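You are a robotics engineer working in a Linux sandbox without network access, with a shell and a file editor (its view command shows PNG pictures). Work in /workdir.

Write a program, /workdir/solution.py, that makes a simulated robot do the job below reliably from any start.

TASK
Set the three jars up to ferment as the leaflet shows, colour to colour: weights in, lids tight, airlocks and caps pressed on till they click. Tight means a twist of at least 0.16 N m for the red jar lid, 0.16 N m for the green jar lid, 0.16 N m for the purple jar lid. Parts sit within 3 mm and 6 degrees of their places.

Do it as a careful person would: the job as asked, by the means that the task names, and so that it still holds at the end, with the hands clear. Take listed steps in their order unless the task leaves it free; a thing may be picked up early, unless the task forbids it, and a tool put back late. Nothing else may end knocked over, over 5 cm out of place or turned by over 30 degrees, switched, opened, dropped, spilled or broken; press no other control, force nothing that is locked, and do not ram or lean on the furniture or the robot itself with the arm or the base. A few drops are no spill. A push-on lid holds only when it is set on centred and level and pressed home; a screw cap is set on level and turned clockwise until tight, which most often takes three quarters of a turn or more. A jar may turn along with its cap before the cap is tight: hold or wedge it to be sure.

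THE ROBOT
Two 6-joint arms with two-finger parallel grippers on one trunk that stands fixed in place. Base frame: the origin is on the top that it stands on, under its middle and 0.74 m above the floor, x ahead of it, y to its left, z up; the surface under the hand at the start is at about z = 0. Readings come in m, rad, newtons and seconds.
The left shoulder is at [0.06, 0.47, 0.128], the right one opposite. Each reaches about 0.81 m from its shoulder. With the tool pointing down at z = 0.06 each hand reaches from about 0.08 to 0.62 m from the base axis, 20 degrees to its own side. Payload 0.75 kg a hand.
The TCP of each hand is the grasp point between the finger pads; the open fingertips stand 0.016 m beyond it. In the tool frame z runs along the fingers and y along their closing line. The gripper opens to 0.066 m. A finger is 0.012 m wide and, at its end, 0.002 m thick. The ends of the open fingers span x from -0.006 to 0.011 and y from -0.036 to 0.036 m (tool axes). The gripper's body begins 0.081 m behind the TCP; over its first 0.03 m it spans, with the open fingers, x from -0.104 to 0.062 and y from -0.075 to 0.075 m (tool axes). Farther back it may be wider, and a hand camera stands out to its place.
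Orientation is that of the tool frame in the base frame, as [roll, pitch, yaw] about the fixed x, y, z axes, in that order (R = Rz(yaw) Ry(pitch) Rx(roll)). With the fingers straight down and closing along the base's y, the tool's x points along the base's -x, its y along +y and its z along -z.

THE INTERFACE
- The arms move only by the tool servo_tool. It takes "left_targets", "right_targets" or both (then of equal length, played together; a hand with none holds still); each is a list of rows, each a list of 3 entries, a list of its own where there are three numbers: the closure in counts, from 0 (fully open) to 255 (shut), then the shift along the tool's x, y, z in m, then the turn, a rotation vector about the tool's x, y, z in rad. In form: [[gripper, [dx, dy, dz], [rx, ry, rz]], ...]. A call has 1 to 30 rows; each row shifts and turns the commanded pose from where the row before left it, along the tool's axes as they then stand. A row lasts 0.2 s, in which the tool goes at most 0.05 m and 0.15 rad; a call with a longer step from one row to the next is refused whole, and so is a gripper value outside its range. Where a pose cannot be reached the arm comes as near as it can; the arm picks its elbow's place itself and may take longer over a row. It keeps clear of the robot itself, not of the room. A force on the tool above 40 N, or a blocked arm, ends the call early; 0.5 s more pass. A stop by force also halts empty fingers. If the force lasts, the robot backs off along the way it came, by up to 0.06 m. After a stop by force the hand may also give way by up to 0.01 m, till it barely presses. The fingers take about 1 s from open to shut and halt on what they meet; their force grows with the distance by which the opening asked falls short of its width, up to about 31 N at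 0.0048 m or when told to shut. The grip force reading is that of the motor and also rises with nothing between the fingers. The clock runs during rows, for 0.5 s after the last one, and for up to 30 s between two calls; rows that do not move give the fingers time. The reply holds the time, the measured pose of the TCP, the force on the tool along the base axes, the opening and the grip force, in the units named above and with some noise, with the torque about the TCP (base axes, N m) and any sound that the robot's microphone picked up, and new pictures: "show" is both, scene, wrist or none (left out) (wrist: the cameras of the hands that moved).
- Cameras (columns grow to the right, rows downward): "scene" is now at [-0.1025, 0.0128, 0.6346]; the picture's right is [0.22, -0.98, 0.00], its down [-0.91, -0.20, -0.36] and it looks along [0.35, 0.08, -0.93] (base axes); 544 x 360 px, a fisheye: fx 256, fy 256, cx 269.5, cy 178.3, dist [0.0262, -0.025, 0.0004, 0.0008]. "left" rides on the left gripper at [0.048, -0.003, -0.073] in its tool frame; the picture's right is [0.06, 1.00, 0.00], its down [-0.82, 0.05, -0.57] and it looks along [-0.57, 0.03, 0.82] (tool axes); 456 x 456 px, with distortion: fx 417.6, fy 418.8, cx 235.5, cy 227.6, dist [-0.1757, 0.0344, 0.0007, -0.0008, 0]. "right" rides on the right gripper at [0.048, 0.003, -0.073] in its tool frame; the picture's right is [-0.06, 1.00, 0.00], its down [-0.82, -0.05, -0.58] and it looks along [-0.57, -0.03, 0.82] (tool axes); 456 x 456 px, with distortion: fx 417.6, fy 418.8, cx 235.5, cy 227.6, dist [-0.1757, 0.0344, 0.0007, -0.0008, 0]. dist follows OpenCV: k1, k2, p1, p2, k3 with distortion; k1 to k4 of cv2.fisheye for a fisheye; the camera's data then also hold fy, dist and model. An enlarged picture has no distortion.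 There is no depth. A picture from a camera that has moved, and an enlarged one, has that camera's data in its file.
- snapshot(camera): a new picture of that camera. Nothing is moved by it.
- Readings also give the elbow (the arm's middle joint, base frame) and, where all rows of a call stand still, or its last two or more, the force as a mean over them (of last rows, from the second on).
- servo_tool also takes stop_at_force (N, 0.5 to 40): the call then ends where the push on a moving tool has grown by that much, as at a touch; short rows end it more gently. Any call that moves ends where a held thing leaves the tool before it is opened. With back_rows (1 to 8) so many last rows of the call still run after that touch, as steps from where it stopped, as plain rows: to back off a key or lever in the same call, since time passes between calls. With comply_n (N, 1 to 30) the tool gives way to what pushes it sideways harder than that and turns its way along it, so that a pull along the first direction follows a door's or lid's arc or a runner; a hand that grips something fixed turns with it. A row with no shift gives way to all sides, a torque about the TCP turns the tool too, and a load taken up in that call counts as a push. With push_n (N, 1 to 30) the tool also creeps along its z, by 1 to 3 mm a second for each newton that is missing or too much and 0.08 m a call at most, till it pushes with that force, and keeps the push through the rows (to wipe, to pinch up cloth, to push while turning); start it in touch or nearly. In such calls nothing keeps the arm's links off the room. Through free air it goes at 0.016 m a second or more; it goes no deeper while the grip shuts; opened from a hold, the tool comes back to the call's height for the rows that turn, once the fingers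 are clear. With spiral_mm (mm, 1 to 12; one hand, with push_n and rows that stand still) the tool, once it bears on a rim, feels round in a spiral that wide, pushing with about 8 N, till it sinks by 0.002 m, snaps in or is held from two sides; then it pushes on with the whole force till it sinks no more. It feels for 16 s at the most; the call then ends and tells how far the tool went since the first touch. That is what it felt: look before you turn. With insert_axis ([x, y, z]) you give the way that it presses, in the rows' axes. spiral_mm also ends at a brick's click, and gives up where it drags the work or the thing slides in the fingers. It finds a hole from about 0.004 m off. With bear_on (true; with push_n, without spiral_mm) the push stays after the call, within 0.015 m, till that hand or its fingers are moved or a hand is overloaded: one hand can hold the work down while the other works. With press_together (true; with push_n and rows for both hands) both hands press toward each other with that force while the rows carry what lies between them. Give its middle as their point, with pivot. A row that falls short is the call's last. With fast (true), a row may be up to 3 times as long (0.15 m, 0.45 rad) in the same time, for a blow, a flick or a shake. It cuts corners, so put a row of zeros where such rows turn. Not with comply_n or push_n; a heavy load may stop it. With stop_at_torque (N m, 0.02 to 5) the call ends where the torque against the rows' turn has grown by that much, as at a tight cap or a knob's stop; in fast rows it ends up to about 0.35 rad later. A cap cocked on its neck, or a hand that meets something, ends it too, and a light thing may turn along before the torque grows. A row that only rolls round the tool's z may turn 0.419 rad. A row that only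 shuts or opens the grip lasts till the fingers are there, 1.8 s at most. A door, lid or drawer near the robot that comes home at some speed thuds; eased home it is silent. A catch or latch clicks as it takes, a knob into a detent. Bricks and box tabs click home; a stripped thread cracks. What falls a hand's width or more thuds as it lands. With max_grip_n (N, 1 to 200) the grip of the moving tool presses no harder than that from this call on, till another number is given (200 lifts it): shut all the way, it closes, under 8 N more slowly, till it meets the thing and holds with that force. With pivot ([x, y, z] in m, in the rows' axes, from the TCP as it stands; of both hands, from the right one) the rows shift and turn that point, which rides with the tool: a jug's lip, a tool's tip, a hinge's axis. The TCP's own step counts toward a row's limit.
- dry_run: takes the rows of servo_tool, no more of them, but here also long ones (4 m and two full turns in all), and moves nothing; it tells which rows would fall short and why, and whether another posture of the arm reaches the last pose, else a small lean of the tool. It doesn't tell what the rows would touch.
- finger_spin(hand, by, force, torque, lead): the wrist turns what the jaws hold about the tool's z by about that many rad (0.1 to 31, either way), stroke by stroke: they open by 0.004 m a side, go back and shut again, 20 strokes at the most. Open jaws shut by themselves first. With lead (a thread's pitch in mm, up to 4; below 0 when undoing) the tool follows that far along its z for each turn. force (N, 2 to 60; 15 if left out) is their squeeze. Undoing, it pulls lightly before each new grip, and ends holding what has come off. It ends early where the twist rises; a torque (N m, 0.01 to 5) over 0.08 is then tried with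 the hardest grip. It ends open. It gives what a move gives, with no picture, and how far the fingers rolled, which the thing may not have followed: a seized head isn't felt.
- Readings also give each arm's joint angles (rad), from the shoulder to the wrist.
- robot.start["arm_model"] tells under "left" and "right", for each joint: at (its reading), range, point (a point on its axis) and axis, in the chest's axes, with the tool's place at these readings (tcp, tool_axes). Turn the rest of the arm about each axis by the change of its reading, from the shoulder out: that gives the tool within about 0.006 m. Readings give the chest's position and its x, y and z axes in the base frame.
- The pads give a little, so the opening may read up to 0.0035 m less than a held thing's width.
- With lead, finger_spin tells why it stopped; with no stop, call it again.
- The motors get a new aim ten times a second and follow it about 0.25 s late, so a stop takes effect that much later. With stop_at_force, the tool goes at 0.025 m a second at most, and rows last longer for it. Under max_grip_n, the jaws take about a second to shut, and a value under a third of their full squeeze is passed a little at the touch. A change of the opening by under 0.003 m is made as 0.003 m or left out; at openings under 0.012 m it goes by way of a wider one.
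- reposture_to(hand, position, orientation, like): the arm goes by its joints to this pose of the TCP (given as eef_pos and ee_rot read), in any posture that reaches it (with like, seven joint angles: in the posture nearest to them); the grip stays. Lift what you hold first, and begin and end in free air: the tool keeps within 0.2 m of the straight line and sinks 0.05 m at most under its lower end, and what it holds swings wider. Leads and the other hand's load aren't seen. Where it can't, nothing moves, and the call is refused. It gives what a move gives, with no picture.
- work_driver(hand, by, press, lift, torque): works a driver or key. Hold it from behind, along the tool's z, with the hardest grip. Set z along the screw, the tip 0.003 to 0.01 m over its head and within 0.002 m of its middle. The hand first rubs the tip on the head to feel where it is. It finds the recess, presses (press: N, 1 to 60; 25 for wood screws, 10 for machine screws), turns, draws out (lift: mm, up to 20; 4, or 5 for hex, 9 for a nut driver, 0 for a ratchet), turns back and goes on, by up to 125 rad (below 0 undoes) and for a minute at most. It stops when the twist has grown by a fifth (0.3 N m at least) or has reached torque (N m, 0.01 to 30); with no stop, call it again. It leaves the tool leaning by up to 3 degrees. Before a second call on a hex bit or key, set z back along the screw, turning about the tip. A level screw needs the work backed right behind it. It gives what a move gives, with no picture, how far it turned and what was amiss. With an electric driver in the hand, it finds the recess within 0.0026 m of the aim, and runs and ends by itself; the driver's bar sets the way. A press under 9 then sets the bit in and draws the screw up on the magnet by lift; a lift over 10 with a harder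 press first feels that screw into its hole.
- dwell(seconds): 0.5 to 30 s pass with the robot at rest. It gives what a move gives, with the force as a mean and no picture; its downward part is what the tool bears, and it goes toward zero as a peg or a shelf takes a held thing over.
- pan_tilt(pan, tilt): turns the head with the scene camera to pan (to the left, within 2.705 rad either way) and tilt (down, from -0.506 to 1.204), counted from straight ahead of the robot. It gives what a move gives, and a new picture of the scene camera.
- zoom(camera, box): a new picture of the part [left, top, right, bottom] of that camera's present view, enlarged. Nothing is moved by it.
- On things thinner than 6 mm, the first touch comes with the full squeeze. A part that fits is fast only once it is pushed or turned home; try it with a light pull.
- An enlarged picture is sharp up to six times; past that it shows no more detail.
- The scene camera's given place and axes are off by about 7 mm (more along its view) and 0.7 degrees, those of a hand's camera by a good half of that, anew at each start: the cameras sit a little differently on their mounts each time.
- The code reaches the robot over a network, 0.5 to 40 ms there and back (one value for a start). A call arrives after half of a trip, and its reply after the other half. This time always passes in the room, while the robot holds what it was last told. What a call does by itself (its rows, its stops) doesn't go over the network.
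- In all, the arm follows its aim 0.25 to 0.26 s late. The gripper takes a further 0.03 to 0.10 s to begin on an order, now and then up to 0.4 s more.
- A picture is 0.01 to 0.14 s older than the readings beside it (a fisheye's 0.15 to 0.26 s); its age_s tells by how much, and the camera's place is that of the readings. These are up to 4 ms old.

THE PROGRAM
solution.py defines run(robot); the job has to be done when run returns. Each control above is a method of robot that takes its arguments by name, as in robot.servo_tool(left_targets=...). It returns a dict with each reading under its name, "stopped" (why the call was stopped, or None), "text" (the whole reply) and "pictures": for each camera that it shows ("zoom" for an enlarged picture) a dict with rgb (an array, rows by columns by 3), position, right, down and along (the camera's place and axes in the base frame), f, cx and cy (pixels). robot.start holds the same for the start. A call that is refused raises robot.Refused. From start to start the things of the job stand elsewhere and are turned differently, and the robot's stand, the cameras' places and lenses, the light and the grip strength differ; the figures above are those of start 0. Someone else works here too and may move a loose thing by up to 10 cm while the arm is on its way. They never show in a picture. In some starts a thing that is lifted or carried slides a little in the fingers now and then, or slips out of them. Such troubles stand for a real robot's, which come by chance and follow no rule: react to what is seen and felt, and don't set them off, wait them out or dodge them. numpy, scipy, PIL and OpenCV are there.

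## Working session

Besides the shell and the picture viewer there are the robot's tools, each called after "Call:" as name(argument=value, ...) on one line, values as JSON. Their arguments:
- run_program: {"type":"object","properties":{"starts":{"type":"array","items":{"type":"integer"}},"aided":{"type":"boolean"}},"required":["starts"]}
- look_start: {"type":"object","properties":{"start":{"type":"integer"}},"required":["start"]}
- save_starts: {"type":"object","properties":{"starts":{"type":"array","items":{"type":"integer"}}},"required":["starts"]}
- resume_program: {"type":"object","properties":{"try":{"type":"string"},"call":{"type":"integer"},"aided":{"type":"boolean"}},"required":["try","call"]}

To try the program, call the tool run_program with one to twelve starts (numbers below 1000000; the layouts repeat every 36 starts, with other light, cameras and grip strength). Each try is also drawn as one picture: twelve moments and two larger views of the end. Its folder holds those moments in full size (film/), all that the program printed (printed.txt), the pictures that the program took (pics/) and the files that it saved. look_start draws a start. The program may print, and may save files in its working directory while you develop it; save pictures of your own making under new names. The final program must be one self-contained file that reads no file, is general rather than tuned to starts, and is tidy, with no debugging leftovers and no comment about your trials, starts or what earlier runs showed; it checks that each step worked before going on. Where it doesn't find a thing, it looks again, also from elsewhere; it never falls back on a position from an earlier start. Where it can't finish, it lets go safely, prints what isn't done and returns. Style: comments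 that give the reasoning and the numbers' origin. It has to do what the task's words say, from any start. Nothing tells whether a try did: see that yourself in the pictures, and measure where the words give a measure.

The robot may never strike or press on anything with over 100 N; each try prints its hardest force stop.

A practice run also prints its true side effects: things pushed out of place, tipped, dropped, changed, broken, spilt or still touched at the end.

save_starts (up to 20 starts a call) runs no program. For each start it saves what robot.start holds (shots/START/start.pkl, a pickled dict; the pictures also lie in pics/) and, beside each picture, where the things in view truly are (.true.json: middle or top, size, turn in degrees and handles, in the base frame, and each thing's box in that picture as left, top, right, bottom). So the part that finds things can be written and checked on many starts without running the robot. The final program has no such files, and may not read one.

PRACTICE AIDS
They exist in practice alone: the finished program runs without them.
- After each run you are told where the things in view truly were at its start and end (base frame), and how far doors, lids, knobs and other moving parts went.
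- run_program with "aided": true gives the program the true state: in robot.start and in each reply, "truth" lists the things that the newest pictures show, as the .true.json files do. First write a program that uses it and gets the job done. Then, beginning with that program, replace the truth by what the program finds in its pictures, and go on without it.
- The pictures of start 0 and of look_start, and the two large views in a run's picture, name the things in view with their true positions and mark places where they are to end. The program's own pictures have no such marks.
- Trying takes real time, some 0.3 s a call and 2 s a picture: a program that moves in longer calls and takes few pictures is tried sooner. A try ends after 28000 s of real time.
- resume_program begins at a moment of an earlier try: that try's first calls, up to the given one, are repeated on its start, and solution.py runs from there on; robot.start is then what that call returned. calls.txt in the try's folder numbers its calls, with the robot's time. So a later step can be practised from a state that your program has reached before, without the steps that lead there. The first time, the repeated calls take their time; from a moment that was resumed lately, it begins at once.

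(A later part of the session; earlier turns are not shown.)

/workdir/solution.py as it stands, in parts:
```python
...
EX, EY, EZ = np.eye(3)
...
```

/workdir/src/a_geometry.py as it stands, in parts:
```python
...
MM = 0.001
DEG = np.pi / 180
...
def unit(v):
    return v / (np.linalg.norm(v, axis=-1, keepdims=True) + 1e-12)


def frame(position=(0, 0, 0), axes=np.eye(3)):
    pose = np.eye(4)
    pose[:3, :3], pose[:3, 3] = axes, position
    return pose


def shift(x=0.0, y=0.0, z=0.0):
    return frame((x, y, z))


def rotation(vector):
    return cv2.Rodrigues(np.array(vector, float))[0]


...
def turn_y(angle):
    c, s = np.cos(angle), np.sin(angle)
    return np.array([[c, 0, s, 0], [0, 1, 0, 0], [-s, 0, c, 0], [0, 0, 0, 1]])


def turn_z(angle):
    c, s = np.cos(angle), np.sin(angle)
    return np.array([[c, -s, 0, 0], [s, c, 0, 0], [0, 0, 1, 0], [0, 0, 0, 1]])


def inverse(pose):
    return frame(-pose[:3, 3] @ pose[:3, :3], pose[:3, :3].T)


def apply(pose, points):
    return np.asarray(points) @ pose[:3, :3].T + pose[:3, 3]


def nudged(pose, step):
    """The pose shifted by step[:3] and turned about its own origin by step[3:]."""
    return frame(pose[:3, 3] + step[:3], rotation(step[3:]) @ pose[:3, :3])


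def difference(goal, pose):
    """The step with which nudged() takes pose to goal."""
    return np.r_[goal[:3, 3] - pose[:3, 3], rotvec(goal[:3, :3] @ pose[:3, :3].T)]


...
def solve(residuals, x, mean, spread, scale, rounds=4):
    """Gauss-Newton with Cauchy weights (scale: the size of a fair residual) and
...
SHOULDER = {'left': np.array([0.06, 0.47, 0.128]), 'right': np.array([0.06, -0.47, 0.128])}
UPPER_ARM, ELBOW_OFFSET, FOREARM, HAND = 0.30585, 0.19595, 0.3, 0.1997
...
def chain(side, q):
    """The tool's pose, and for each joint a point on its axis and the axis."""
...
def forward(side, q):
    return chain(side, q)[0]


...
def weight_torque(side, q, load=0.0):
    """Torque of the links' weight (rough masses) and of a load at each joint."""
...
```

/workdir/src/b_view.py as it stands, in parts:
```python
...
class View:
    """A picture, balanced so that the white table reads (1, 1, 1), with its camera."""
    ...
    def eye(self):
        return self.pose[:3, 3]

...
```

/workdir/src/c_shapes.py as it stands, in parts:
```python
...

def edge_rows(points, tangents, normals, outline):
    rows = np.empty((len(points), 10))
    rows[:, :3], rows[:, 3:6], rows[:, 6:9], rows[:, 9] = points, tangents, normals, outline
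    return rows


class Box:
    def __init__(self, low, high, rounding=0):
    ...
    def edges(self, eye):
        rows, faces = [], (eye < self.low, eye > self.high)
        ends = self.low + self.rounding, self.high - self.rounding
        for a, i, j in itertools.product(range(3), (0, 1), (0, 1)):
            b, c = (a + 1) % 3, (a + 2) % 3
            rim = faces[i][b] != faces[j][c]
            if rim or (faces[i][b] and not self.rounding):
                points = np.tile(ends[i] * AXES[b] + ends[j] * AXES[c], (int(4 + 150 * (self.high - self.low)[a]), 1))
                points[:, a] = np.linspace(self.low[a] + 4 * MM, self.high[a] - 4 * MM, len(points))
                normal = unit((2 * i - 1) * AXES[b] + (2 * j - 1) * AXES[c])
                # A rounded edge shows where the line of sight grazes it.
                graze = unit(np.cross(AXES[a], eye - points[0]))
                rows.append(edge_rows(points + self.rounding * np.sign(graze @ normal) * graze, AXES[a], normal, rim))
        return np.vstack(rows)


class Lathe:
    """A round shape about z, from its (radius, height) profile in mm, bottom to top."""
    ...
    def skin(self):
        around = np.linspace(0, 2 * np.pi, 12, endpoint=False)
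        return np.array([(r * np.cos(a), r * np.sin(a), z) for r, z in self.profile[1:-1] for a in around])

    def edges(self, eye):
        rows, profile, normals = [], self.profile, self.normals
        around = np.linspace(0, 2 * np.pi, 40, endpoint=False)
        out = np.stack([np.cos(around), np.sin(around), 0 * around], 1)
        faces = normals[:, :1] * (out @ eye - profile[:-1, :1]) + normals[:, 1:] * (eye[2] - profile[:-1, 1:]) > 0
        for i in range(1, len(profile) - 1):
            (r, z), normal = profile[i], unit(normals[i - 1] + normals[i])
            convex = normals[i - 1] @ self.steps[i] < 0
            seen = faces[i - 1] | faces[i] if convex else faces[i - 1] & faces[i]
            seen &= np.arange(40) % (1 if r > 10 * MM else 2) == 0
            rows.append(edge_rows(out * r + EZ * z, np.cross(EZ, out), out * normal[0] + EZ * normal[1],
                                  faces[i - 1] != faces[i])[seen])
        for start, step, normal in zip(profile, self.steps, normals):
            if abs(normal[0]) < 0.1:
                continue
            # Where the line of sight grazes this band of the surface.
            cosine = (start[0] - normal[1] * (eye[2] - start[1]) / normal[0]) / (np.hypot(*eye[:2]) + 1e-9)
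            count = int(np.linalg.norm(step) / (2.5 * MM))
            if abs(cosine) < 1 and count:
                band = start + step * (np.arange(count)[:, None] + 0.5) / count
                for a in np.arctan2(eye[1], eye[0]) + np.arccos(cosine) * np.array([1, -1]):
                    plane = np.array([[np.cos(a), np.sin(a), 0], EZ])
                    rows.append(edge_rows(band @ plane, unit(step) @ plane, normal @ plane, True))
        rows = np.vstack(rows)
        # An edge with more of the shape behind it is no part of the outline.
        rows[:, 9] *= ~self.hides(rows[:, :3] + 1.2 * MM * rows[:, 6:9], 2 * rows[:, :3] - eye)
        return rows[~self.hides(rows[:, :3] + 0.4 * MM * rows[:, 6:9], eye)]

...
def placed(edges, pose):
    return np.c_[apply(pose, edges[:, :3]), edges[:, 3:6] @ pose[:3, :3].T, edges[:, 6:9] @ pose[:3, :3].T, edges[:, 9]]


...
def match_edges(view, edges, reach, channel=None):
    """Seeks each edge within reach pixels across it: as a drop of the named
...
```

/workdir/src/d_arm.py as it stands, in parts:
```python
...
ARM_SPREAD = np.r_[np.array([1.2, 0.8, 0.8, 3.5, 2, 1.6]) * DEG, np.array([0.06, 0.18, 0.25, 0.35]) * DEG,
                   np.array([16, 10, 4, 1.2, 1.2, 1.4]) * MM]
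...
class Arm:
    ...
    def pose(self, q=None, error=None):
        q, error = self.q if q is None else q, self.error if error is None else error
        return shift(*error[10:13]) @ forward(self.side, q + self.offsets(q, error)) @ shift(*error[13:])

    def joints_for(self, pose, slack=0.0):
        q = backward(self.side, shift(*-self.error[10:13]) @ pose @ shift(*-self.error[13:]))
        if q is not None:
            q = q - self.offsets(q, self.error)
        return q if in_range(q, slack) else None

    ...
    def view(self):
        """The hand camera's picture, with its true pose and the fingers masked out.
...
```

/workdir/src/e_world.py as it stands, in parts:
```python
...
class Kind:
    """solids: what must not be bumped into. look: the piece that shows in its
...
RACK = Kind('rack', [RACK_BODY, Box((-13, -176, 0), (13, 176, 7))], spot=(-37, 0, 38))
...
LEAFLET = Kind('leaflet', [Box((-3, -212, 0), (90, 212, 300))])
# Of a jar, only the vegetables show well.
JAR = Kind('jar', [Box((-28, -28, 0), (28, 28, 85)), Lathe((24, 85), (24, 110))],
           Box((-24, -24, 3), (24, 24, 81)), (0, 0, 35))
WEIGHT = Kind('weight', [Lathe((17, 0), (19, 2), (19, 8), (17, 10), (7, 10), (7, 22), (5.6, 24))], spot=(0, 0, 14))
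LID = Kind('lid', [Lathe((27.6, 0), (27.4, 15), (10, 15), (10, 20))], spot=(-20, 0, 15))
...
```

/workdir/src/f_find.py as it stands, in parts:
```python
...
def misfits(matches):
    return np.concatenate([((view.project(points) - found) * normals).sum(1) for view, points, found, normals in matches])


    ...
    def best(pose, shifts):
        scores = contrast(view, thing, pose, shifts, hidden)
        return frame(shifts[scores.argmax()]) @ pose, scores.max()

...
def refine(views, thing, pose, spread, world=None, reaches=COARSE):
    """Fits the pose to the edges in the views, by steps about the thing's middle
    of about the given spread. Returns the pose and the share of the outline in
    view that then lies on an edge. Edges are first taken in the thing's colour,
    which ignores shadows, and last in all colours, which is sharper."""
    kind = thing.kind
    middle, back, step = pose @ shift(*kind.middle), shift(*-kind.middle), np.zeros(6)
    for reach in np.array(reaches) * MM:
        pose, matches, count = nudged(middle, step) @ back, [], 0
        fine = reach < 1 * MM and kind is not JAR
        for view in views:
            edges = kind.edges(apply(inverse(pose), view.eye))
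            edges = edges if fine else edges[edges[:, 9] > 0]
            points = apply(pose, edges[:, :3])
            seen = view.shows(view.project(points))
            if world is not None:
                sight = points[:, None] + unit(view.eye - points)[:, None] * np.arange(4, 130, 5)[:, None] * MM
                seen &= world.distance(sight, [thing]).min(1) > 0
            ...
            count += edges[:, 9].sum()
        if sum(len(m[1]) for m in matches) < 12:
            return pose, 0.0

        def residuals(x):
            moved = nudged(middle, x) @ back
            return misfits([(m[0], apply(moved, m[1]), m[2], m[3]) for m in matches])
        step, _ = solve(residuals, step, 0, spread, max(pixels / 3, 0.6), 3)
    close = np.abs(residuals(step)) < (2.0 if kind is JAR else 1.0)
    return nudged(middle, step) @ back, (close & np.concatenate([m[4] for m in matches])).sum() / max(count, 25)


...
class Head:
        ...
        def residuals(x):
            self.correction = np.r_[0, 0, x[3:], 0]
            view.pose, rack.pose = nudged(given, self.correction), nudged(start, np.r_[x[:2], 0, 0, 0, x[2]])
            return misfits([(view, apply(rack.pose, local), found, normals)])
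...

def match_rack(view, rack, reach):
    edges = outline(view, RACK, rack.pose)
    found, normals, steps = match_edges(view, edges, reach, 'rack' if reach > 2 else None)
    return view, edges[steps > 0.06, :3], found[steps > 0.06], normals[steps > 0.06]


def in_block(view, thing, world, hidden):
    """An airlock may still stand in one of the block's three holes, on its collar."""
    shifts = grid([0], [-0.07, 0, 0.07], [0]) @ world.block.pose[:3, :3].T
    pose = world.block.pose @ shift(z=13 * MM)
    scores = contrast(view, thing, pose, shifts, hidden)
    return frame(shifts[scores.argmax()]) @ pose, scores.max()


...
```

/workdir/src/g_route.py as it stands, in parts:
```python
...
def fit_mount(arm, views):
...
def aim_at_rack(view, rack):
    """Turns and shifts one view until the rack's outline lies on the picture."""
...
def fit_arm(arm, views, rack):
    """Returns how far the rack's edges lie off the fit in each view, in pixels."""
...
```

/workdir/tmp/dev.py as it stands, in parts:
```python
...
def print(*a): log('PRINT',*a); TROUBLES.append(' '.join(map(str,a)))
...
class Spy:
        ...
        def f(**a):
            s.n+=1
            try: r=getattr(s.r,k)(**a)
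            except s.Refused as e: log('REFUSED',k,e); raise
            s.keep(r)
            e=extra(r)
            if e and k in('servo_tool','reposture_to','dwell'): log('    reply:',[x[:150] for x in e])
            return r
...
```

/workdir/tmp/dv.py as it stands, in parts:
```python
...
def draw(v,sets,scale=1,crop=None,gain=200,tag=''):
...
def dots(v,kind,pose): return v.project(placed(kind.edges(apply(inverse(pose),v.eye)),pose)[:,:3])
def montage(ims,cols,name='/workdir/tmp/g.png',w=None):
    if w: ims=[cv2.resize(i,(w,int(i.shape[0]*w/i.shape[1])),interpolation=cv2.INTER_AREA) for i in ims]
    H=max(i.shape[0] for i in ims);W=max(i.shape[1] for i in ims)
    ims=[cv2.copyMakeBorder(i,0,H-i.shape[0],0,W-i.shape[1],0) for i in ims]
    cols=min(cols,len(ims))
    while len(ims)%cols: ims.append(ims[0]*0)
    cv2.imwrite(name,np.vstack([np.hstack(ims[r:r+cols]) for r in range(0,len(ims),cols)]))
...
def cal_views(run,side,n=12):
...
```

View /workdir/tmp/g.png

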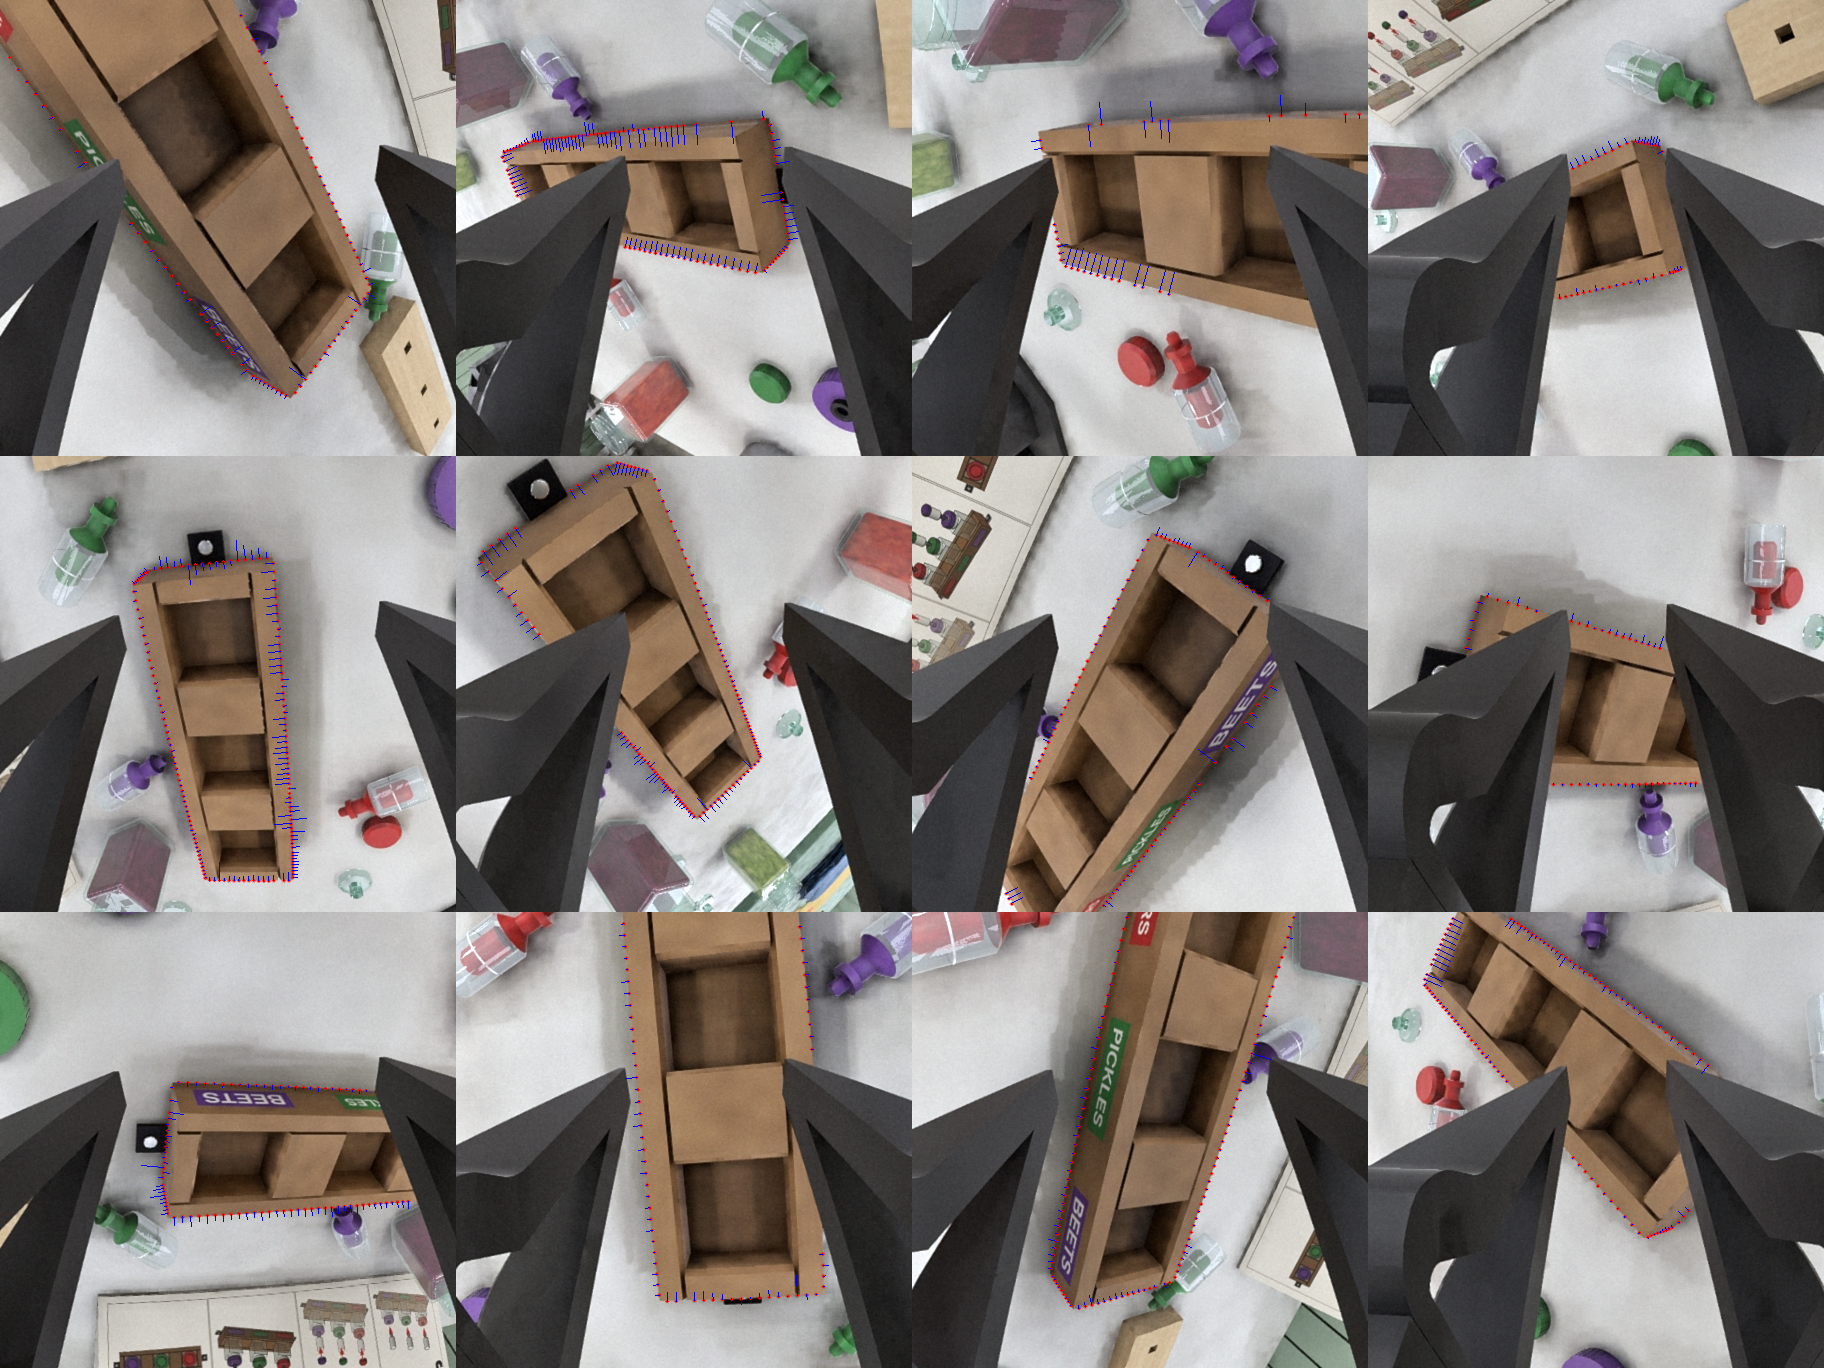

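```bash
cd /workdir && cat > tmp/an33.py <<'E'
exec(open('/workdir/tmp/dv.py').read())
import os
if not os.path.exists('tmp/cal30.pkl'):
    D=[]
    for S in (1,7,9,11,12,13):
        for side in SHOULDER:
            w,arm,views=cal_views(f'030_{S}',side); arm.load=0; arm.mount=0*arm.mount; arm.error=0*arm.error
            fit_mount(arm,views); fit_arm(arm,views,w.rack); M=[]
            for v in views:
                aim_at_rack(v,w.rack); start=v.pose; step=np.zeros(6)
                for reach in (2,2):
                    m=match_rack(v,w.rack,reach)
                    def res(x): v.pose=nudged(start,x); return misfits([m])
                    step,_=solve(res,step,0,np.r_[np.full(3,.005),np.full(3,.02)],0.4); r=res(step)
                ok=np.abs(r)<0.7; v.rgb=v.hidden=None; v.channels={}
                M.append((v.__dict__,m[1][ok],m[2][ok],m[3][ok],np.sqrt(np.mean(r[ok]**2))))
            D.append((S,side,arm.error,arm.mount,w.rack.pose,M))
    pickle.dump(D,open('tmp/cal30.pkl','wb'))
D=pickle.load(open('tmp/cal30.pkl','rb'))
def V(d): v=View.__new__(View); v.__dict__.update(d); return v
G={'mount':np.r_[np.full(3,2*MM),np.full(3,.4*DEG)],'gain':np.full(6,.01),'sin':np.full(12,.5*DEG),'tilt':np.full(2,.5*DEG),'sag6':np.array([2*DEG,1*DEG,1*DEG]),'back':np.full(6,.2*DEG),'wrist':np.r_[np.full(3,1*MM),np.full(3,.3*DEG)],'f':np.array([.01,2,2]),'grav':np.full(6,.3*DEG),'len':np.full(2,1.5*MM)}
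def run(groups,show=False):
    out=[]
    for S,side,err,mount,rack,M in D:
        ms=[(V(d),p,f,n) for d,p,f,n,_ in M]; sp=np.r_[ARM_SPREAD,*[G[g] for g in groups]]; f0,c0=ms[0][0].focal,ms[0][0].centre
        tq=[weight_torque(side,m[0].q) for m in ms]
        def res(x):
            e=x[:16]; P={};k=16
            for g in groups: P[g]=x[k:k+len(G[g])]; k+=len(G[g])
            for i,(v,*_) in enumerate(ms):
                q=v.q+e[:6]+np.r_[0,e[6:10],0]*tq[i]
                if 'gain' in P: q=q+P['gain']*(v.q-[0,0,1.5,0,1.5,0])
                if 'sin' in P: q=q+P['sin'][:6]*np.sin(v.q)+P['sin'][6:]*np.cos(v.q)
                if 'back' in P: q=q+P['back']*np.sign(v.q-ms[i-1][0].q)
                if 'grav' in P: q=q+P['grav']*np.tanh(tq[i]/.1)
                if 'sag6' in P:
                    T=forward(side,v.q); g=-T[2,:3]; q=q+np.r_[0,0,0,0,0,P['sag6'][0]*g[1]*.3+P['sag6'][1]*g[0]*.3]
                T=forward(side,q)
                if 'len' in P:
                    _,pts,_=chain(side,q); T=frame(unit(pts[2]-pts[0])*P['len'][0]+unit(pts[3]-pts[2])*P['len'][1])@T
                if 'wrist' in P:
                    Z=turn_z(q[5]); T=T@inverse(Z)@shift(z=-HAND)@nudged(np.eye(4),P['wrist'])@shift(z=HAND)@Z
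                if 'tilt' in P: T=shift(*SHOULDER[side])@frame(axes=rotation(np.r_[P['tilt'],0]))@shift(*-SHOULDER[side])@T
                v.pose=shift(*e[10:13])@T@shift(*e[13:])@nudged(v.given_mount,mount+P.get('mount',0))
                if 'f' in P: v.focal=f0*(1+P['f'][0]); v.centre=c0+P['f'][1:]
            return misfits(ms)
        x,_=solve(res,np.r_[err,np.zeros(len(sp)-16)],0,sp,1.5,4); r=res(x); out.append(np.sqrt(np.mean(r**2)))
        if show: print(S,side,x[:10]/DEG,x[10:16]/MM,x[16:]/sp[16:])
    print(groups,np.array(out),np.mean(out).round(3),flush=True)
if __name__=='__main__':
    print('free',np.array([np.sqrt(np.mean([m[4]**2 for m in d[5]])) for d in D]))
    run([])
    for g in G: run([g])
E
time python tmp/an33.py
```

```text
free [0.21 0.16 0.19 0.18 0.2  0.19 0.16 0.14 0.16 0.17 0.18 0.21]
[] [2.   1.09 0.86 1.45 0.46 1.6  1.75 3.12 1.62 2.21 0.7  1.63] 1.541
['mount'] [1.99 1.07 0.85 1.47 0.46 1.59 1.71 3.05 1.58 2.14 0.7  1.61] 1.518
['gain'] [1.91 1.05 0.78 1.45 0.41 1.55 1.7  2.88 1.63 2.16 0.66 1.5 ] 1.472
['sin'] [1.86 1.03 0.7  1.27 0.4  1.36 1.68 2.78 1.58 2.11 0.62 1.47] 1.404
['tilt'] [1.99 1.09 0.85 1.48 0.46 1.53 1.72 3.08 1.55 2.2  0.7  1.64] 1.524
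['sag6'] [1.97 1.05 0.8  1.46 0.46 1.59 1.74 3.1  1.61 2.2  0.69 1.63] 1.526
['back'] [1.99 1.03 0.81 1.43 0.44 1.7  1.7  2.83 1.51 2.22 0.69 1.63] 1.497
['wrist'] [1.92 1.02 0.83 1.47 0.44 1.53 1.69 2.98 1.53 2.22 0.67 1.52] 1.484
['f'] [1.99 1.08 0.83 1.47 0.45 1.59 1.72 3.02 1.6  2.11 0.7  1.62] 1.514
['grav'] [1.99 1.09 0.81 1.46 0.46 1.5  1.73 3.16 1.62 2.19 0.69 1.62] 1.526
['len'] [1.97 1.1  0.85 1.45 0.45 1.62 1.73 3.12 1.61 2.22 0.69 1.55] 1.529
real	1m16.561s
user	1m14.178s
sys	0m4.726s
```

```bash
cd /workdir && cat > tmp/an34.py <<'E'
__name__='x'
exec(open('/workdir/tmp/an33.py').read())
np.set_printoptions(precision=1)
for S,side,err,mount,rack,M in D:
    ms=[(V(d),p,f,n) for d,p,f,n,_ in M]; tq=[weight_torque(side,m[0].q) for m in ms]; own=[m[0].pose for m in ms]
    def res(e):
        for i,(v,*_) in enumerate(ms): v.pose=shift(*e[10:13])@forward(side,v.q+e[:6]+np.r_[0,e[6:10],0]*tq[i])@shift(*e[13:])@nudged(v.given_mount,mount)
        return misfits(ms)
    x=err
    for sc in (2,1,.5,.3): x,_=solve(res,x,0,ARM_SPREAD,sc,3)
    res(x)
    ages=[json.load(open(fn))['age_s'] for fn in sorted(glob.glob(f'runs/030_start{S}/pics/*_{side}.json'),key=lambda f:int(f.split('/')[-1].split('_')[0]))[1:13]]
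    print(S,side,np.array([np.sqrt(np.mean(misfits([m])**2)) for m in ms]),np.round(np.array(ages)*100).astype(int))
E
python tmp/an34.py; sed -n 14,40p runs/030_start13/calls.txt | tr '\n' ' '
```

```text
1 left [0.2 0.4 0.3 7.7 0.2 0.2 0.3 0.5 2.4 1.6 0.4 0.3] [4 2 4 4 3 4 3 3 2 4 2 5]
1 right [0.3 0.3 0.5 0.4 0.5 0.7 0.4 0.2 3.1 0.5 0.6 0.2] [4 3 5 3 4 4 5 2 3 3 4 3]
7 left [0.3 0.3 0.4 0.3 0.3 0.3 0.3 0.6 0.5 2.7 0.4 0.4] [3 3 3 3 3 4 2 3 3 5 4 3]
7 right [0.4 0.4 0.3 1.2 0.3 0.3 0.6 0.3 0.4 0.3 0.4 5.7] [4 4 5 5 2 2 4 5 4 2 2 4]
9 left [0.2 0.7 0.3 0.2 0.3 0.2 0.2 2.4 0.3 0.4 0.5 0.3] [4 5 5 6 5 4 4 5 3 6 6 5]
9 right [1.4 0.5 0.4 0.8 0.3 0.4 0.2 0.2 0.7 5.8 0.4 0.6] [4 3 3 3 4 5 3 4 4 3 3 4]
11 left [0.1 0.3 0.2 7.  0.4 0.1 0.4 0.3 0.5 0.4 0.4 0.3] [10  8  8  9  8  9  7  9  8  7  9  6]
11 right [3.3 8.4 0.3 0.3 0.8 2.1 0.6 0.2 0.3 0.2 6.5 0.3] [ 8  9  8 10  7  7  9  9  8 10  7  9]
12 left [3.9 0.5 0.4 0.2 0.2 4.9 0.2 0.1 0.3 0.7 0.4 0.5] [12 10 12 10 13 13 12 13 10 11 10 12]
12 right [0.4 6.3 3.5 1.6 0.5 0.4 0.4 0.4 0.2 3.2 0.1 0.3] [11 12 13 13 11 14 11 11 10 13 13 11]
13 left [0.4 0.4 0.8 0.2 0.2 0.2 0.4 1.3 1.9 0.7 0.4 0.7] [2 5 4 3 4 3 4 3 4 4 4 3]
13 right [0.2 0.8 3.  0.2 0.6 0.9 0.3 0.3 0.5 0.3 0.2 5.1] [4 5 5 4 4 5 5 4 3 3 4 5]
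14 28.0 s servo_tool 15 28.7 s servo_tool 16 31.9 s servo_tool 17 32.6 s servo_tool 18 36.1 s servo_tool 19 36.8 s servo_tool 20 41.9 s servo_tool 21 42.6 s servo_tool 22 45.0 s servo_tool 23 45.7 s servo_tool 24 48.1 s servo_tool 25 48.8 s servo_tool 26 51.8 s servo_tool 27 52.5 s servo_tool 28 57.4 s servo_tool 29 58.1 s servo_tool 30 61.5 s servo_tool 31 62.3 s servo_tool 32 65.0 s servo_tool 33 65.7 s servo_tool 34 68.5 s servo_tool 35 69.2 s servo_tool 36 71.4 s servo_tool 37 72.1 s servo_tool 38 78.7 s servo_tool 39 82.5 s servo_tool 40 87.7 s servo_tool 
```

```bash
cd /workdir && cat >> tmp/an34.py <<'E'
    for i,m in enumerate(ms):
        v=m[0]; r0=np.sqrt(np.mean(misfits([m])**2))
        if r0>1.2:
            qq=v.q+x[:6]+np.r_[0,x[6:10],0]*tq[i]; best=[]
            for j in range(6):
                def r1(d): v.pose=shift(*x[10:13])@forward(side,qq+np.eye(6)[j]*d[0])@shift(*x[13:])@nudged(v.given_mount,mount); return misfits([m])
                d,_=solve(r1,[0.],0,np.array([.1]),3,3); best.append((np.sqrt(np.mean(r1(d)**2)),d[0]/DEG))
            b=np.array(best); print('     view',i,'rms %.1f'%r0,'own %.2f n=%d'%(M[i][4],len(m[1])),'single joint rms',b[:,0],'deg',b[:,1],'q',np.round(v.q/DEG),'tq',tq[i][1:5])
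E
python tmp/an34.py | grep view | cut -c1-210
```

```text
     view 3 rms 7.7 own 0.09 n=60 single joint rms [7.3 7.7 7.1 7.6 7.2 6.9] deg [ 0.  -0.  -0.1  0.  -0.1  0.6] q [-36.  53.  39. -49. 108. -93.] tq [ 9.3  3.4  0.5 -0.2]
     view 8 rms 2.4 own 0.32 n=105 single joint rms [1.9 2.3 1.9 2.4 2.  2. ] deg [ 0.1 -0.1 -0.2  0.  -0.1 -0.2] q [-16.   8. 101. -16.  80.  91.] tq [ 5.5  3.4  0.2 -0.1]
     view 9 rms 1.6 own 0.19 n=62 single joint rms [1.2 1.6 1.4 1.4 1.3 1.3] deg [-0.1  0.   0.3 -0.1  0.2  0.5] q [-78.  47.  41.  56. 112. 104.] tq [ 8.9  3.4 -0.6 -0.1]
     view 8 rms 3.1 own 0.13 n=122 single joint rms [2.3 3.1 2.1 3.  2.3 2.4] deg [-0.1 -0.1 -0.3 -0.1 -0.2 -0.7] q [ 39.  19.  93.  68.  48. 110.] tq [ 7.1  3.8 -0.5 -0. ]
     view 9 rms 2.7 own 0.32 n=92 single joint rms [1.9 2.7 2.1 2.7 2.  1.9] deg [ 0.2 -0.1 -0.2 -0.  -0.2 -0.5] q [-16.   7. 102. -16.  79.  91.] tq [ 5.4  3.4  0.2 -0.1]
     view 11 rms 5.7 own 0.24 n=63 single joint rms [2.4 5.7 5.4 5.6 2.6 5.7] deg [-0.5 -0.  -0.1 -0.  -0.7  0.1] q [ 42.  13. 100.  50.  33. 160.] tq [ 6.6  3.9 -0.3  0.2]
     view 7 rms 2.4 own 0.29 n=17 single joint rms [2.4 2.4 2.4 2.4 2.3 2.4] deg [ 0.  -0.  -0.   0.   0.1 -0. ] q [-80.   9. 118.  67.  65.  22.] tq [ 5.3  3.  -0.5 -0.3]
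     view 0 rms 1.4 own 0.25 n=109 single joint rms [1.  1.4 0.9 1.4 0.9 1.3] deg [-0.1 -0.  -0.2 -0.  -0.1  0.3] q [  23.    1.  113.   40.   46. -164.] tq [ 5.   3.7 -0.3  0.2]
     view 9 rms 5.8 own 0.23 n=71 single joint rms [2.5 5.8 5.  5.8 2.6 5.8] deg [-0.5 -0.  -0.2 -0.  -0.6  0. ] q [ 29.   3. 114.  58.  41. 143.] tq [ 5.3  3.6 -0.4  0. ]
     view 3 rms 7.0 own 0.16 n=62 single joint rms [5.8 6.9 3.3 6.6 5.5 6.7] deg [ 0.2 -0.  -1.1  0.2 -0.2  0.7] q [-29.  35.  61. -54.  99. -87.] tq [ 8.2  3.5  0.6 -0.2]
     view 0 rms 3.3 own 0.11 n=97 single joint rms [2.6 3.1 1.8 2.8 2.7 3.3] deg [-0.1 -0.3 -0.7 -0.2 -0.2  0.1] q [  50.   24.   61.   -0.   78. -165.] tq [7.6 3.9 0.  0.2]
     view 1 rms 8.4 own 0.10 n=77 single joint rms [7.9 8.4 2.9 8.4 7.9 8. ] deg [-0.1  0.  -1.6 -0.  -0.1  0.9] q [  22.    0.  113.   40.   45. -163.] tq [ 5.   3.7 -0.3  0.2]
     view 5 rms 2.1 own 0.07 n=68 single joint rms [2.1 2.  2.  2.  2.1 2. ] deg [-0.   0.1  0.  -0.   0.   0.2] q [ 36.  41.  47.  30. 121.   7.] tq [ 8.4  3.3 -0.3 -0.3]
     view 10 rms 6.5 own 0.26 n=86 single joint rms [3.2 6.4 4.9 6.5 2.5 6.5] deg [-0.5 -0.1 -0.3  0.1 -0.7  0. ] q [ 29.   3. 114.  57.  41. 144.] tq [ 5.3  3.7 -0.4  0. ]
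     view 0 rms 3.9 own 0.11 n=80 single joint rms [2.5 3.6 2.2 2.8 3.7 3.8] deg [ 0.2 -0.2 -0.8  0.3 -0.1  0. ] q [ -45.   45.   42.  -37.  108. -123.] tq [ 8.8  3.5  0.4 -0.1]
     view 5 rms 4.9 own 0.24 n=63 single joint rms [4.9 4.9 4.9 4.9 4.9 4.9] deg [0. 0. 0. 0. 0. 0.] q [-74.  -8. 129.  57.  36.  24.] tq [ 3.9  3.5 -0.3  0.1]
     view 1 rms 6.3 own 0.16 n=69 single joint rms [5.4 6.3 1.7 6.3 5.4 5. ] deg [-0.2 -0.  -1.3 -0.1 -0.2  2.5] q [  28.  -11.  125.   39.   41. -159.] tq [ 3.8  3.7 -0.3  0.2]
     view 2 rms 3.5 own 0.12 n=78 single joint rms [2.5 3.4 2.1 2.6 2.9 3.5] deg [-0.2 -0.1 -0.7 -0.2 -0.2  0. ] q [  56.   15.   75.   -2.   74. -158.] tq [6.8 3.9 0.  0.2]
     view 3 rms 1.6 own 0.30 n=39 single joint rms [1.5 1.6 1.6 1.6 1.5 1.4] deg [ 0.  -0.  -0.  -0.  -0.  -0.3] q [  89.   13.   99.  -52.   67. -131.] tq [ 6.2  3.5  0.5 -0.1]
     view 9 rms 3.2 own 0.25 n=90 single joint rms [2.2 3.2 2.  3.2 2.2 3.2] deg [-0.2 -0.1 -0.4  0.  -0.2  0.1] q [ 35.  -7. 126.  59.  35. 145.] tq [ 4.1  3.6 -0.3  0.1]
     view 7 rms 1.3 own 0.25 n=47 single joint rms [1.3 1.3 1.2 1.2 1.3 1.3] deg [-0.   0.1  0.  -0.1  0.1  0.1] q [-60. -27. 132.  45.  45.  85.] tq [ 2.2  3.9 -0.4  0.2]
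     view 8 rms 1.9 own 0.23 n=55 single joint rms [1.7 1.9 1.8 1.8 1.8 1.4] deg [-0.1  0.   0.1 -0.   0.1  0.6] q [-79.  48.  39.  56. 113. 104.] tq [ 9.   3.4 -0.6 -0.1]
     view 2 rms 3.0 own 0.19 n=56 single joint rms [2.8 2.9 2.6 2.9 2.5 3. ] deg [-0.  -0.1 -0.2 -0.  -0.3  0.3] q [  60.   36.   66.    2.   36. -109.] tq [ 8.8  4.1 -0.   0.5]
     view 11 rms 5.1 own 0.18 n=89 single joint rms [4.  5.  3.1 5.1 3.8 5.1] deg [-0.1 -0.1 -0.6 -0.1 -0.2  0.2] q [ 42.  12. 102.  50.  33. 159.] tq [ 6.4  3.8 -0.3  0.2]
```

```bash
cd /workdir && cat > tmp/an35.py <<'E'
__name__='x'
exec(open('/workdir/tmp/an33.py').read())
ims=[]
for S,side,idx in ((1,'left',[3]),(7,'right',[11]),(11,'right',[1,10]),(12,'right',[1]),(13,'right',[2])):
    _,_,err,mount,rack,M=[d for d in D if d[:2]==(S,side)][0]
    ms=[(V(d),p,f,n) for d,p,f,n,_ in M]; tq=[weight_torque(side,m[0].q) for m in ms]; own=[m[0].pose for m in ms]
    def res(e):
        for i,(v,*_) in enumerate(ms): v.pose=shift(*e[10:13])@forward(side,v.q+e[:6]+np.r_[0,e[6:10],0]*tq[i])@shift(*e[13:])@nudged(v.given_mount,mount)
        return misfits(ms)
    x=err
    for sc in (2,1,.5,.3): x,_=solve(res,x,0,ARM_SPREAD,sc,3)
    res(x); w,arm,views=cal_views(f'030_{S}',side)
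    for i in idx:
        v=views[i]; v.pose=ms[i][0].pose; ims.append(draw(v,[(dots(v,RACK,rack),(0,0,255)),(ms[i][2],(255,0,0))],1.45,tag=f'{S} {side} {i}'))
montage(ims,3)
E
python tmp/an35.py
```

```text
(no output)
```

View /workdir/tmp/g.png

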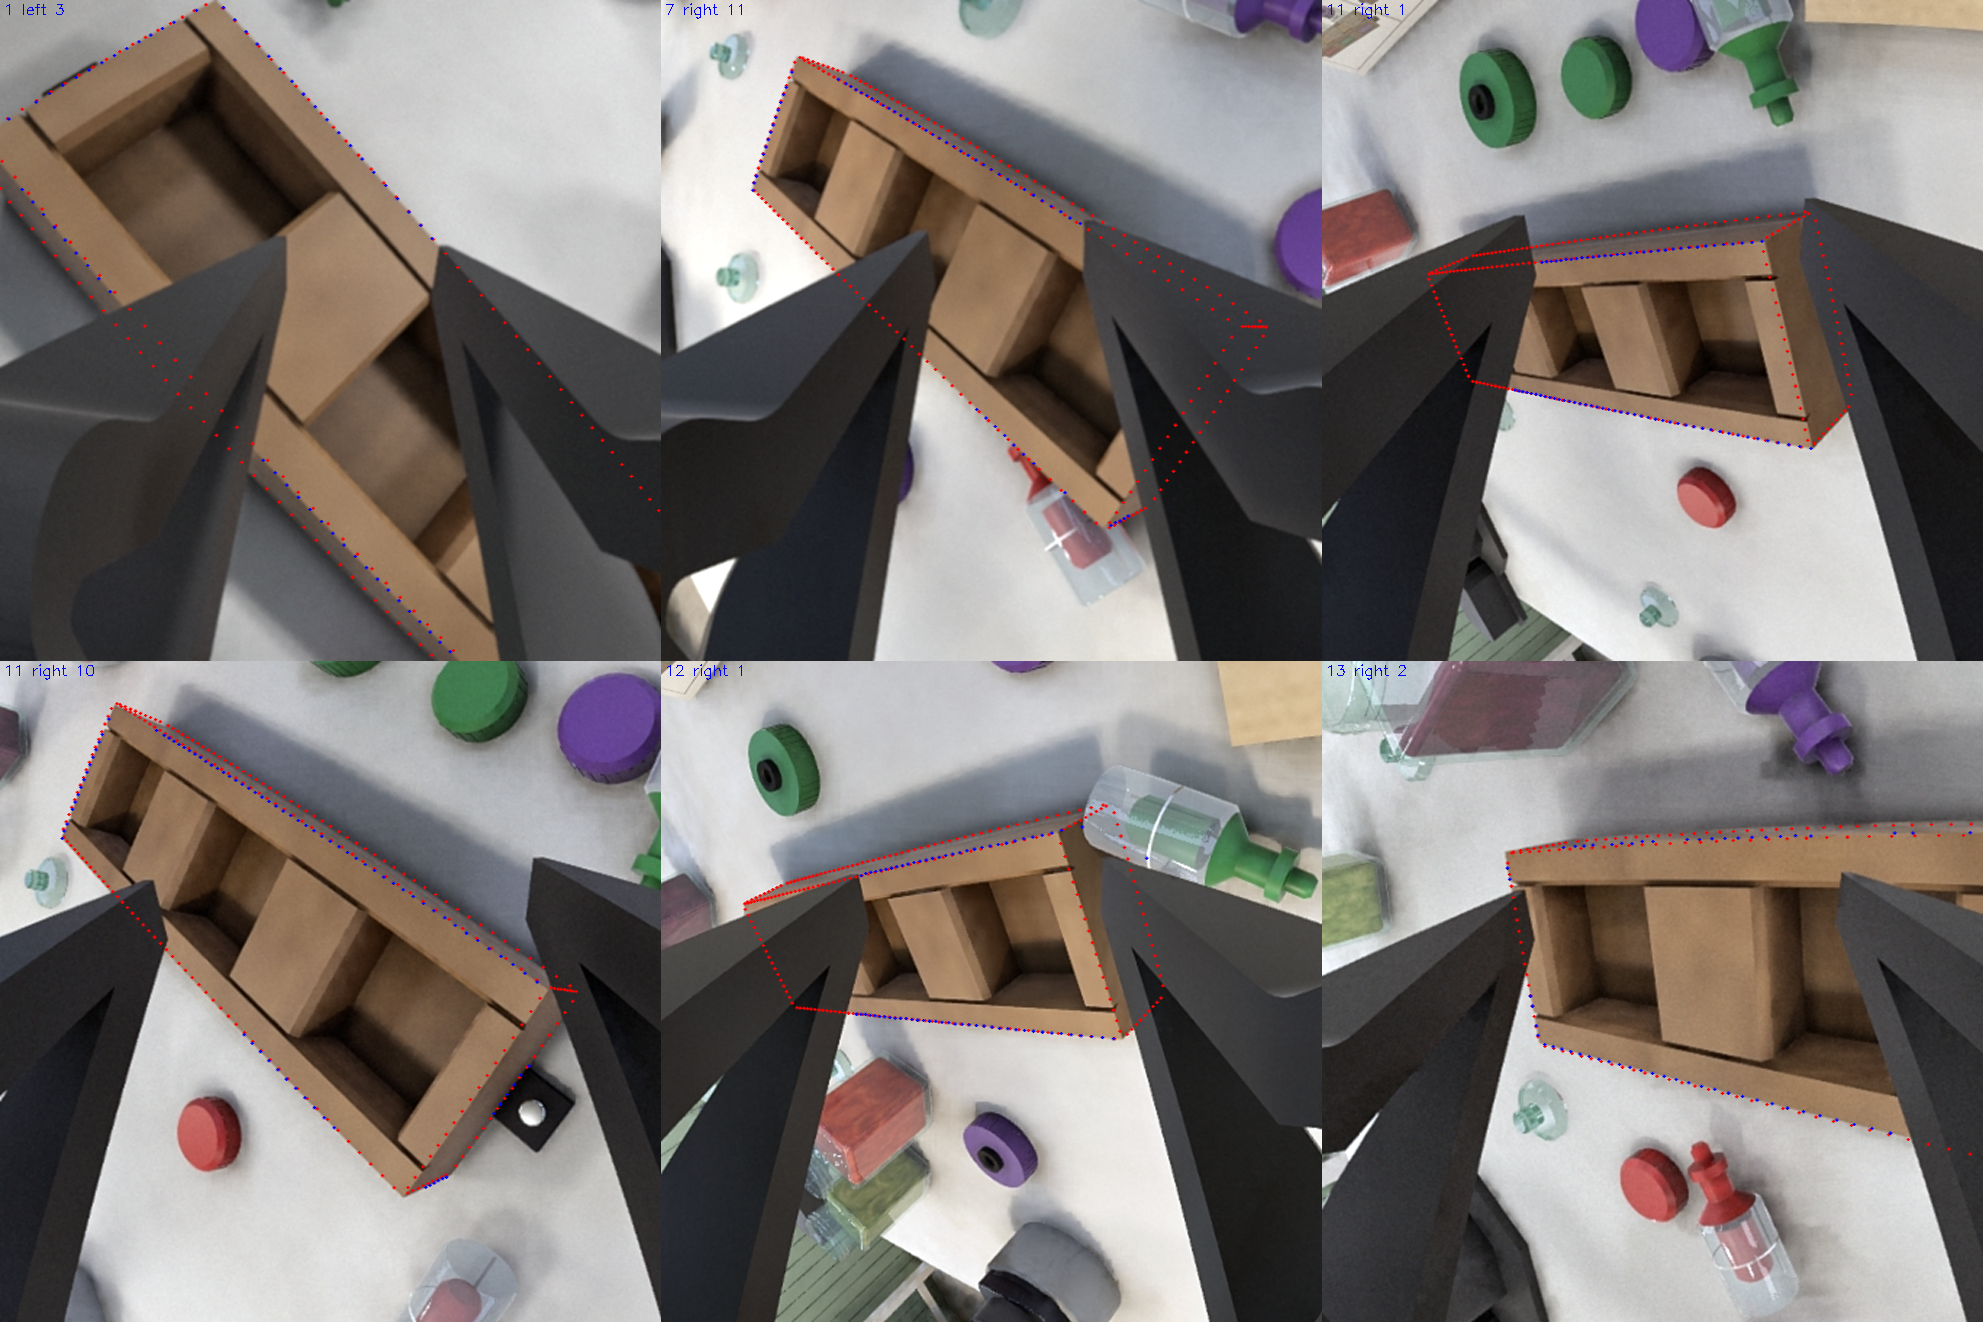

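```bash
cd /workdir && python - <<'E'
p='src/f_find.py'; s=open(p).read()
old=s[s.index("def match_rack("):s.index("def in_block(")]
new='''def match_rack(view, rack, reach):
    """A side of the rack that is seen at a glancing angle mirrors the table, so its foot is left out."""
    eye = apply(inverse(rack.pose), view.eye)
    edges = RACK.edges(eye)
    facing = (unit(eye - edges[:, :3]) * unit(edges[:, 6:9] * [1, 1, 0])).sum(1)
    edges = placed(edges[((edges[:, 2] > 37 * MM) | (facing > 0.3)) & ((edges[:, 9] > 0) | (reach <= 2))], rack.pose)
    found, normals, steps = match_edges(view, edges, reach, 'rack' if reach > 2 else None)
    return view, edges[steps > 0.06, :3], found[steps > 0.06], normals[steps > 0.06]


'''
s=s.replace(old,new)
s=s.replace("fine = reach < 1 * MM and kind is not JAR","fine = reach < 1 * MM")
s=s.replace("close = np.abs(residuals(step)) < (2.0 if kind is JAR else 1.0)","close = np.abs(residuals(step)) < 1")
open(p,'w').write(s)
p='src/e_world.py'; s=open(p).read()
s=s.replace('''        return rows


RACK =''','''        if self is JAR:
            glass = np.vstack([JAR_BODY.edges(eye), JAR_RIM])
            rows = np.vstack([rows, glass * (np.arange(10) < 9)])
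        return rows


RACK =''')
s=s.replace('''# Of a jar, only the vegetables show well.
JAR = Kind('jar', [Box((-28, -28, 0), (28, 28, 85)), Lathe((24, 85), (24, 110))],
           Box((-24, -24, 3), (24, 24, 81)), (0, 0, 35))
''','''# Of a jar, the vegetables show in colour; the glass has only faint edges.
JAR_BODY = Box((-28, -28, 0), (28, 28, 85.5), 6.4)
JAR_RIM = edge_rows(CIRCLE * 22.4 * MM + EZ * 109.7 * MM, np.cross(EZ, CIRCLE), CIRCLE, False)
JAR = Kind('jar', [JAR_BODY, Lathe((24, 85), (24, 110))], Box((-25.2, -25.2, 5), (25.2, 25.2, 83), 5.2), (0, 0, 35))
''')
open(p,'w').write(s)
p='src/c_shapes.py'; s=open(p).read()
s=s.replace('''def edge_rows(''','''CIRCLE = np.array([turn_z(angle * DEG)[:3, 0] for angle in range(0, 360, 9)])


def edge_rows(''',1)
s=s.replace('''        around = np.linspace(0, 2 * np.pi, 12, endpoint=False)
        return np.array([(r * np.cos(a), r * np.sin(a), z) for r, z in self.profile[1:-1] for a in around])
''','''        return np.vstack([CIRCLE[::4] * r + EZ * z for r, z in self.profile[1:-1]])
''')
s=s.replace('''        rows, profile, normals = [], self.profile, self.normals
        around = np.linspace(0, 2 * np.pi, 40, endpoint=False)
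        out = np.stack([np.cos(around), np.sin(around), 0 * around], 1)
''','''        rows, profile, normals, out = [], self.profile, self.normals, CIRCLE
''')
s=s.replace("CIRCLE[::4]","CIRCLE[::5]")
s=s.replace("np.linspace(self.low[a] + 4 * MM, self.high[a] - 4 * MM, len(points))","np.linspace(self.low[a] + 6 * MM, self.high[a] - 6 * MM, len(points))")
open(p,'w').write(s)
E
cat > tmp/an36.py <<'E'
exec(open('/workdir/tmp/dv.py').read())
np.set_printoptions(precision=1)
C={}
for S in (1,7,9,11,12,13):
    for side in SHOULDER:
        w,arm,views=cal_views(f'030_{S}',side); arm.load=0; old=copy.copy(arm); arm.mount=0*arm.mount; arm.error=0*arm.error
        fit_mount(arm,views); r=fit_arm(arm,views,w.rack); C[S,side]=arm.error,arm.mount
        d=[]
        for y in (0.105,0,-0.105):
            for t in (0,90,180,270):
                P=w.rack.pose@shift(0,y,0.12)@turn_z(t*DEG)@turn_y(np.pi); q=arm.joints_for(P)
                if q is not None: d.append(difference(old.pose(q),P)[:3]/MM)
        print(S,side,np.round(r*10).astype(int),arm.error[:6]/DEG,arm.error[6:10]/DEG*10,arm.error[10:]/MM,'old-new',np.abs(d).max(0))
pickle.dump(C,open('tmp/cal30b.pkl','wb'))
E
python tmp/an36.py
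```

```text
1 left [2 3 3 3 2 1 3 3 3 5 3 2] [ 0.1  0.4  0.3  1.9  0.  -0.7] [-0.1 -2.  -1.8 -0.8] [-8.2  2.  -1.3 -0.2 -0.2 -0.3] old-new [1.6 1.2 0.6]
1 right [1 1 3 5 2 2 2 1 2 3 2 2] [ 1.2  0.   0.7 -2.1  2.   0.4] [ 0.1 -1.3  0.9  2.5] [11.2  5.1 -0.3 -1.1  0.4  2. ] old-new [0.7 0.9 1.1]
7 left [2 1 2 3 4 4 2 2 7 4 3 3] [ 0.1 -0.4  0.  -1.7  0.8  1.5] [0.1 0.  0.1 0.6] [-3.  12.2 -0.6 -0.1 -0.2  0.6] old-new [0.5 0.4 0.4]
7 right [2 1 2 3 2 2 2 3 2 2 3 1] [-0.7 -0.6  0.7  0.9 -0.8  2.4] [ 0.  -0.4  0.2 -0.4] [-14.3  10.4  -1.3  -1.    0.8   0.8] old-new [2.7 2.8 0.8]
9 left [1 5 2 2 4 1 2 3 2 2 2 3] [ 0.  -0.3 -0.5 -1.1  0.9  0.4] [ 0.2  1.1  0.1 -0.1] [-1.5  3.9 -1.4 -0.4 -0.1  2.1] old-new [1.9 1.5 0.9]
9 right [2 4 3 7 3 2 2 2 5 2 3 2] [-0.3  0.4 -0.3 -0.8 -0.1 -1.9] [-0.1  0.2  2.4  1.1] [-9.9  3.7  1.2 -1.2  0.1  2.5] old-new [1.1 1.8 1.7]
11 left [1 2 1 3 3 2 2 2 2 2 1 2] [-1.3  0.1 -0.1  3.7  0.6 -1.1] [ 0.1 -0.1  1.1  0.7] [-5.6  1.1 -0.4 -0.3 -0.5  1.5] old-new [0.3 0.2 0. ]
11 right [ 5  2  1  3  5  4  2  3  3 12  3  4] [-0.9 -0.  -0.4  2.  -2.5 -2.2] [ 0.1  1.1 -2.9 -1.2] [-18.7   2.6  -0.4  -1.    0.4  -0. ] old-new [1.4 1.9 2.5]
12 left [2 6 3 2 1 3 2 1 2 3 2 2] [-0.4  0.1  0.5  1.5 -2.4 -1.1] [ 0.2 -1.3  0.8  3.1] [-31.5  -1.1  -0.2  -0.1  -0.1   1.5] old-new [0.6 0.6 0.1]
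12 right [2 2 4 3 3 2 2 2 1 2 1 3] [-0.5  0.4 -0.3  1.2  1.4  1.2] [-0.   0.5 -4.1 -2. ] [-19.9   1.   -0.2  -0.6   0.4   0.3] old-new [1.5 1.9 0.8]
13 left [2 4 4 2 1 1 3 2 3 2 2 3] [-0.1  0.9 -0.5  0.7  1.5  1.3] [-0.4  0.2 -2.7 -1.8] [-10.9   2.    2.2  -0.7  -0.1   1.3] old-new [0.7 0.7 0.2]
13 right [1 3 2 2 3 3 2 3 4 3 1 7] [ 0.1 -0.3 -0.1  0.6  2.7 -3.6] [-0.2  0.8  3.2 -0.2] [-3.2 -1.1 -1.2 -1.4  0.6  2.8] old-new [2.8 2.5 0.5]
```

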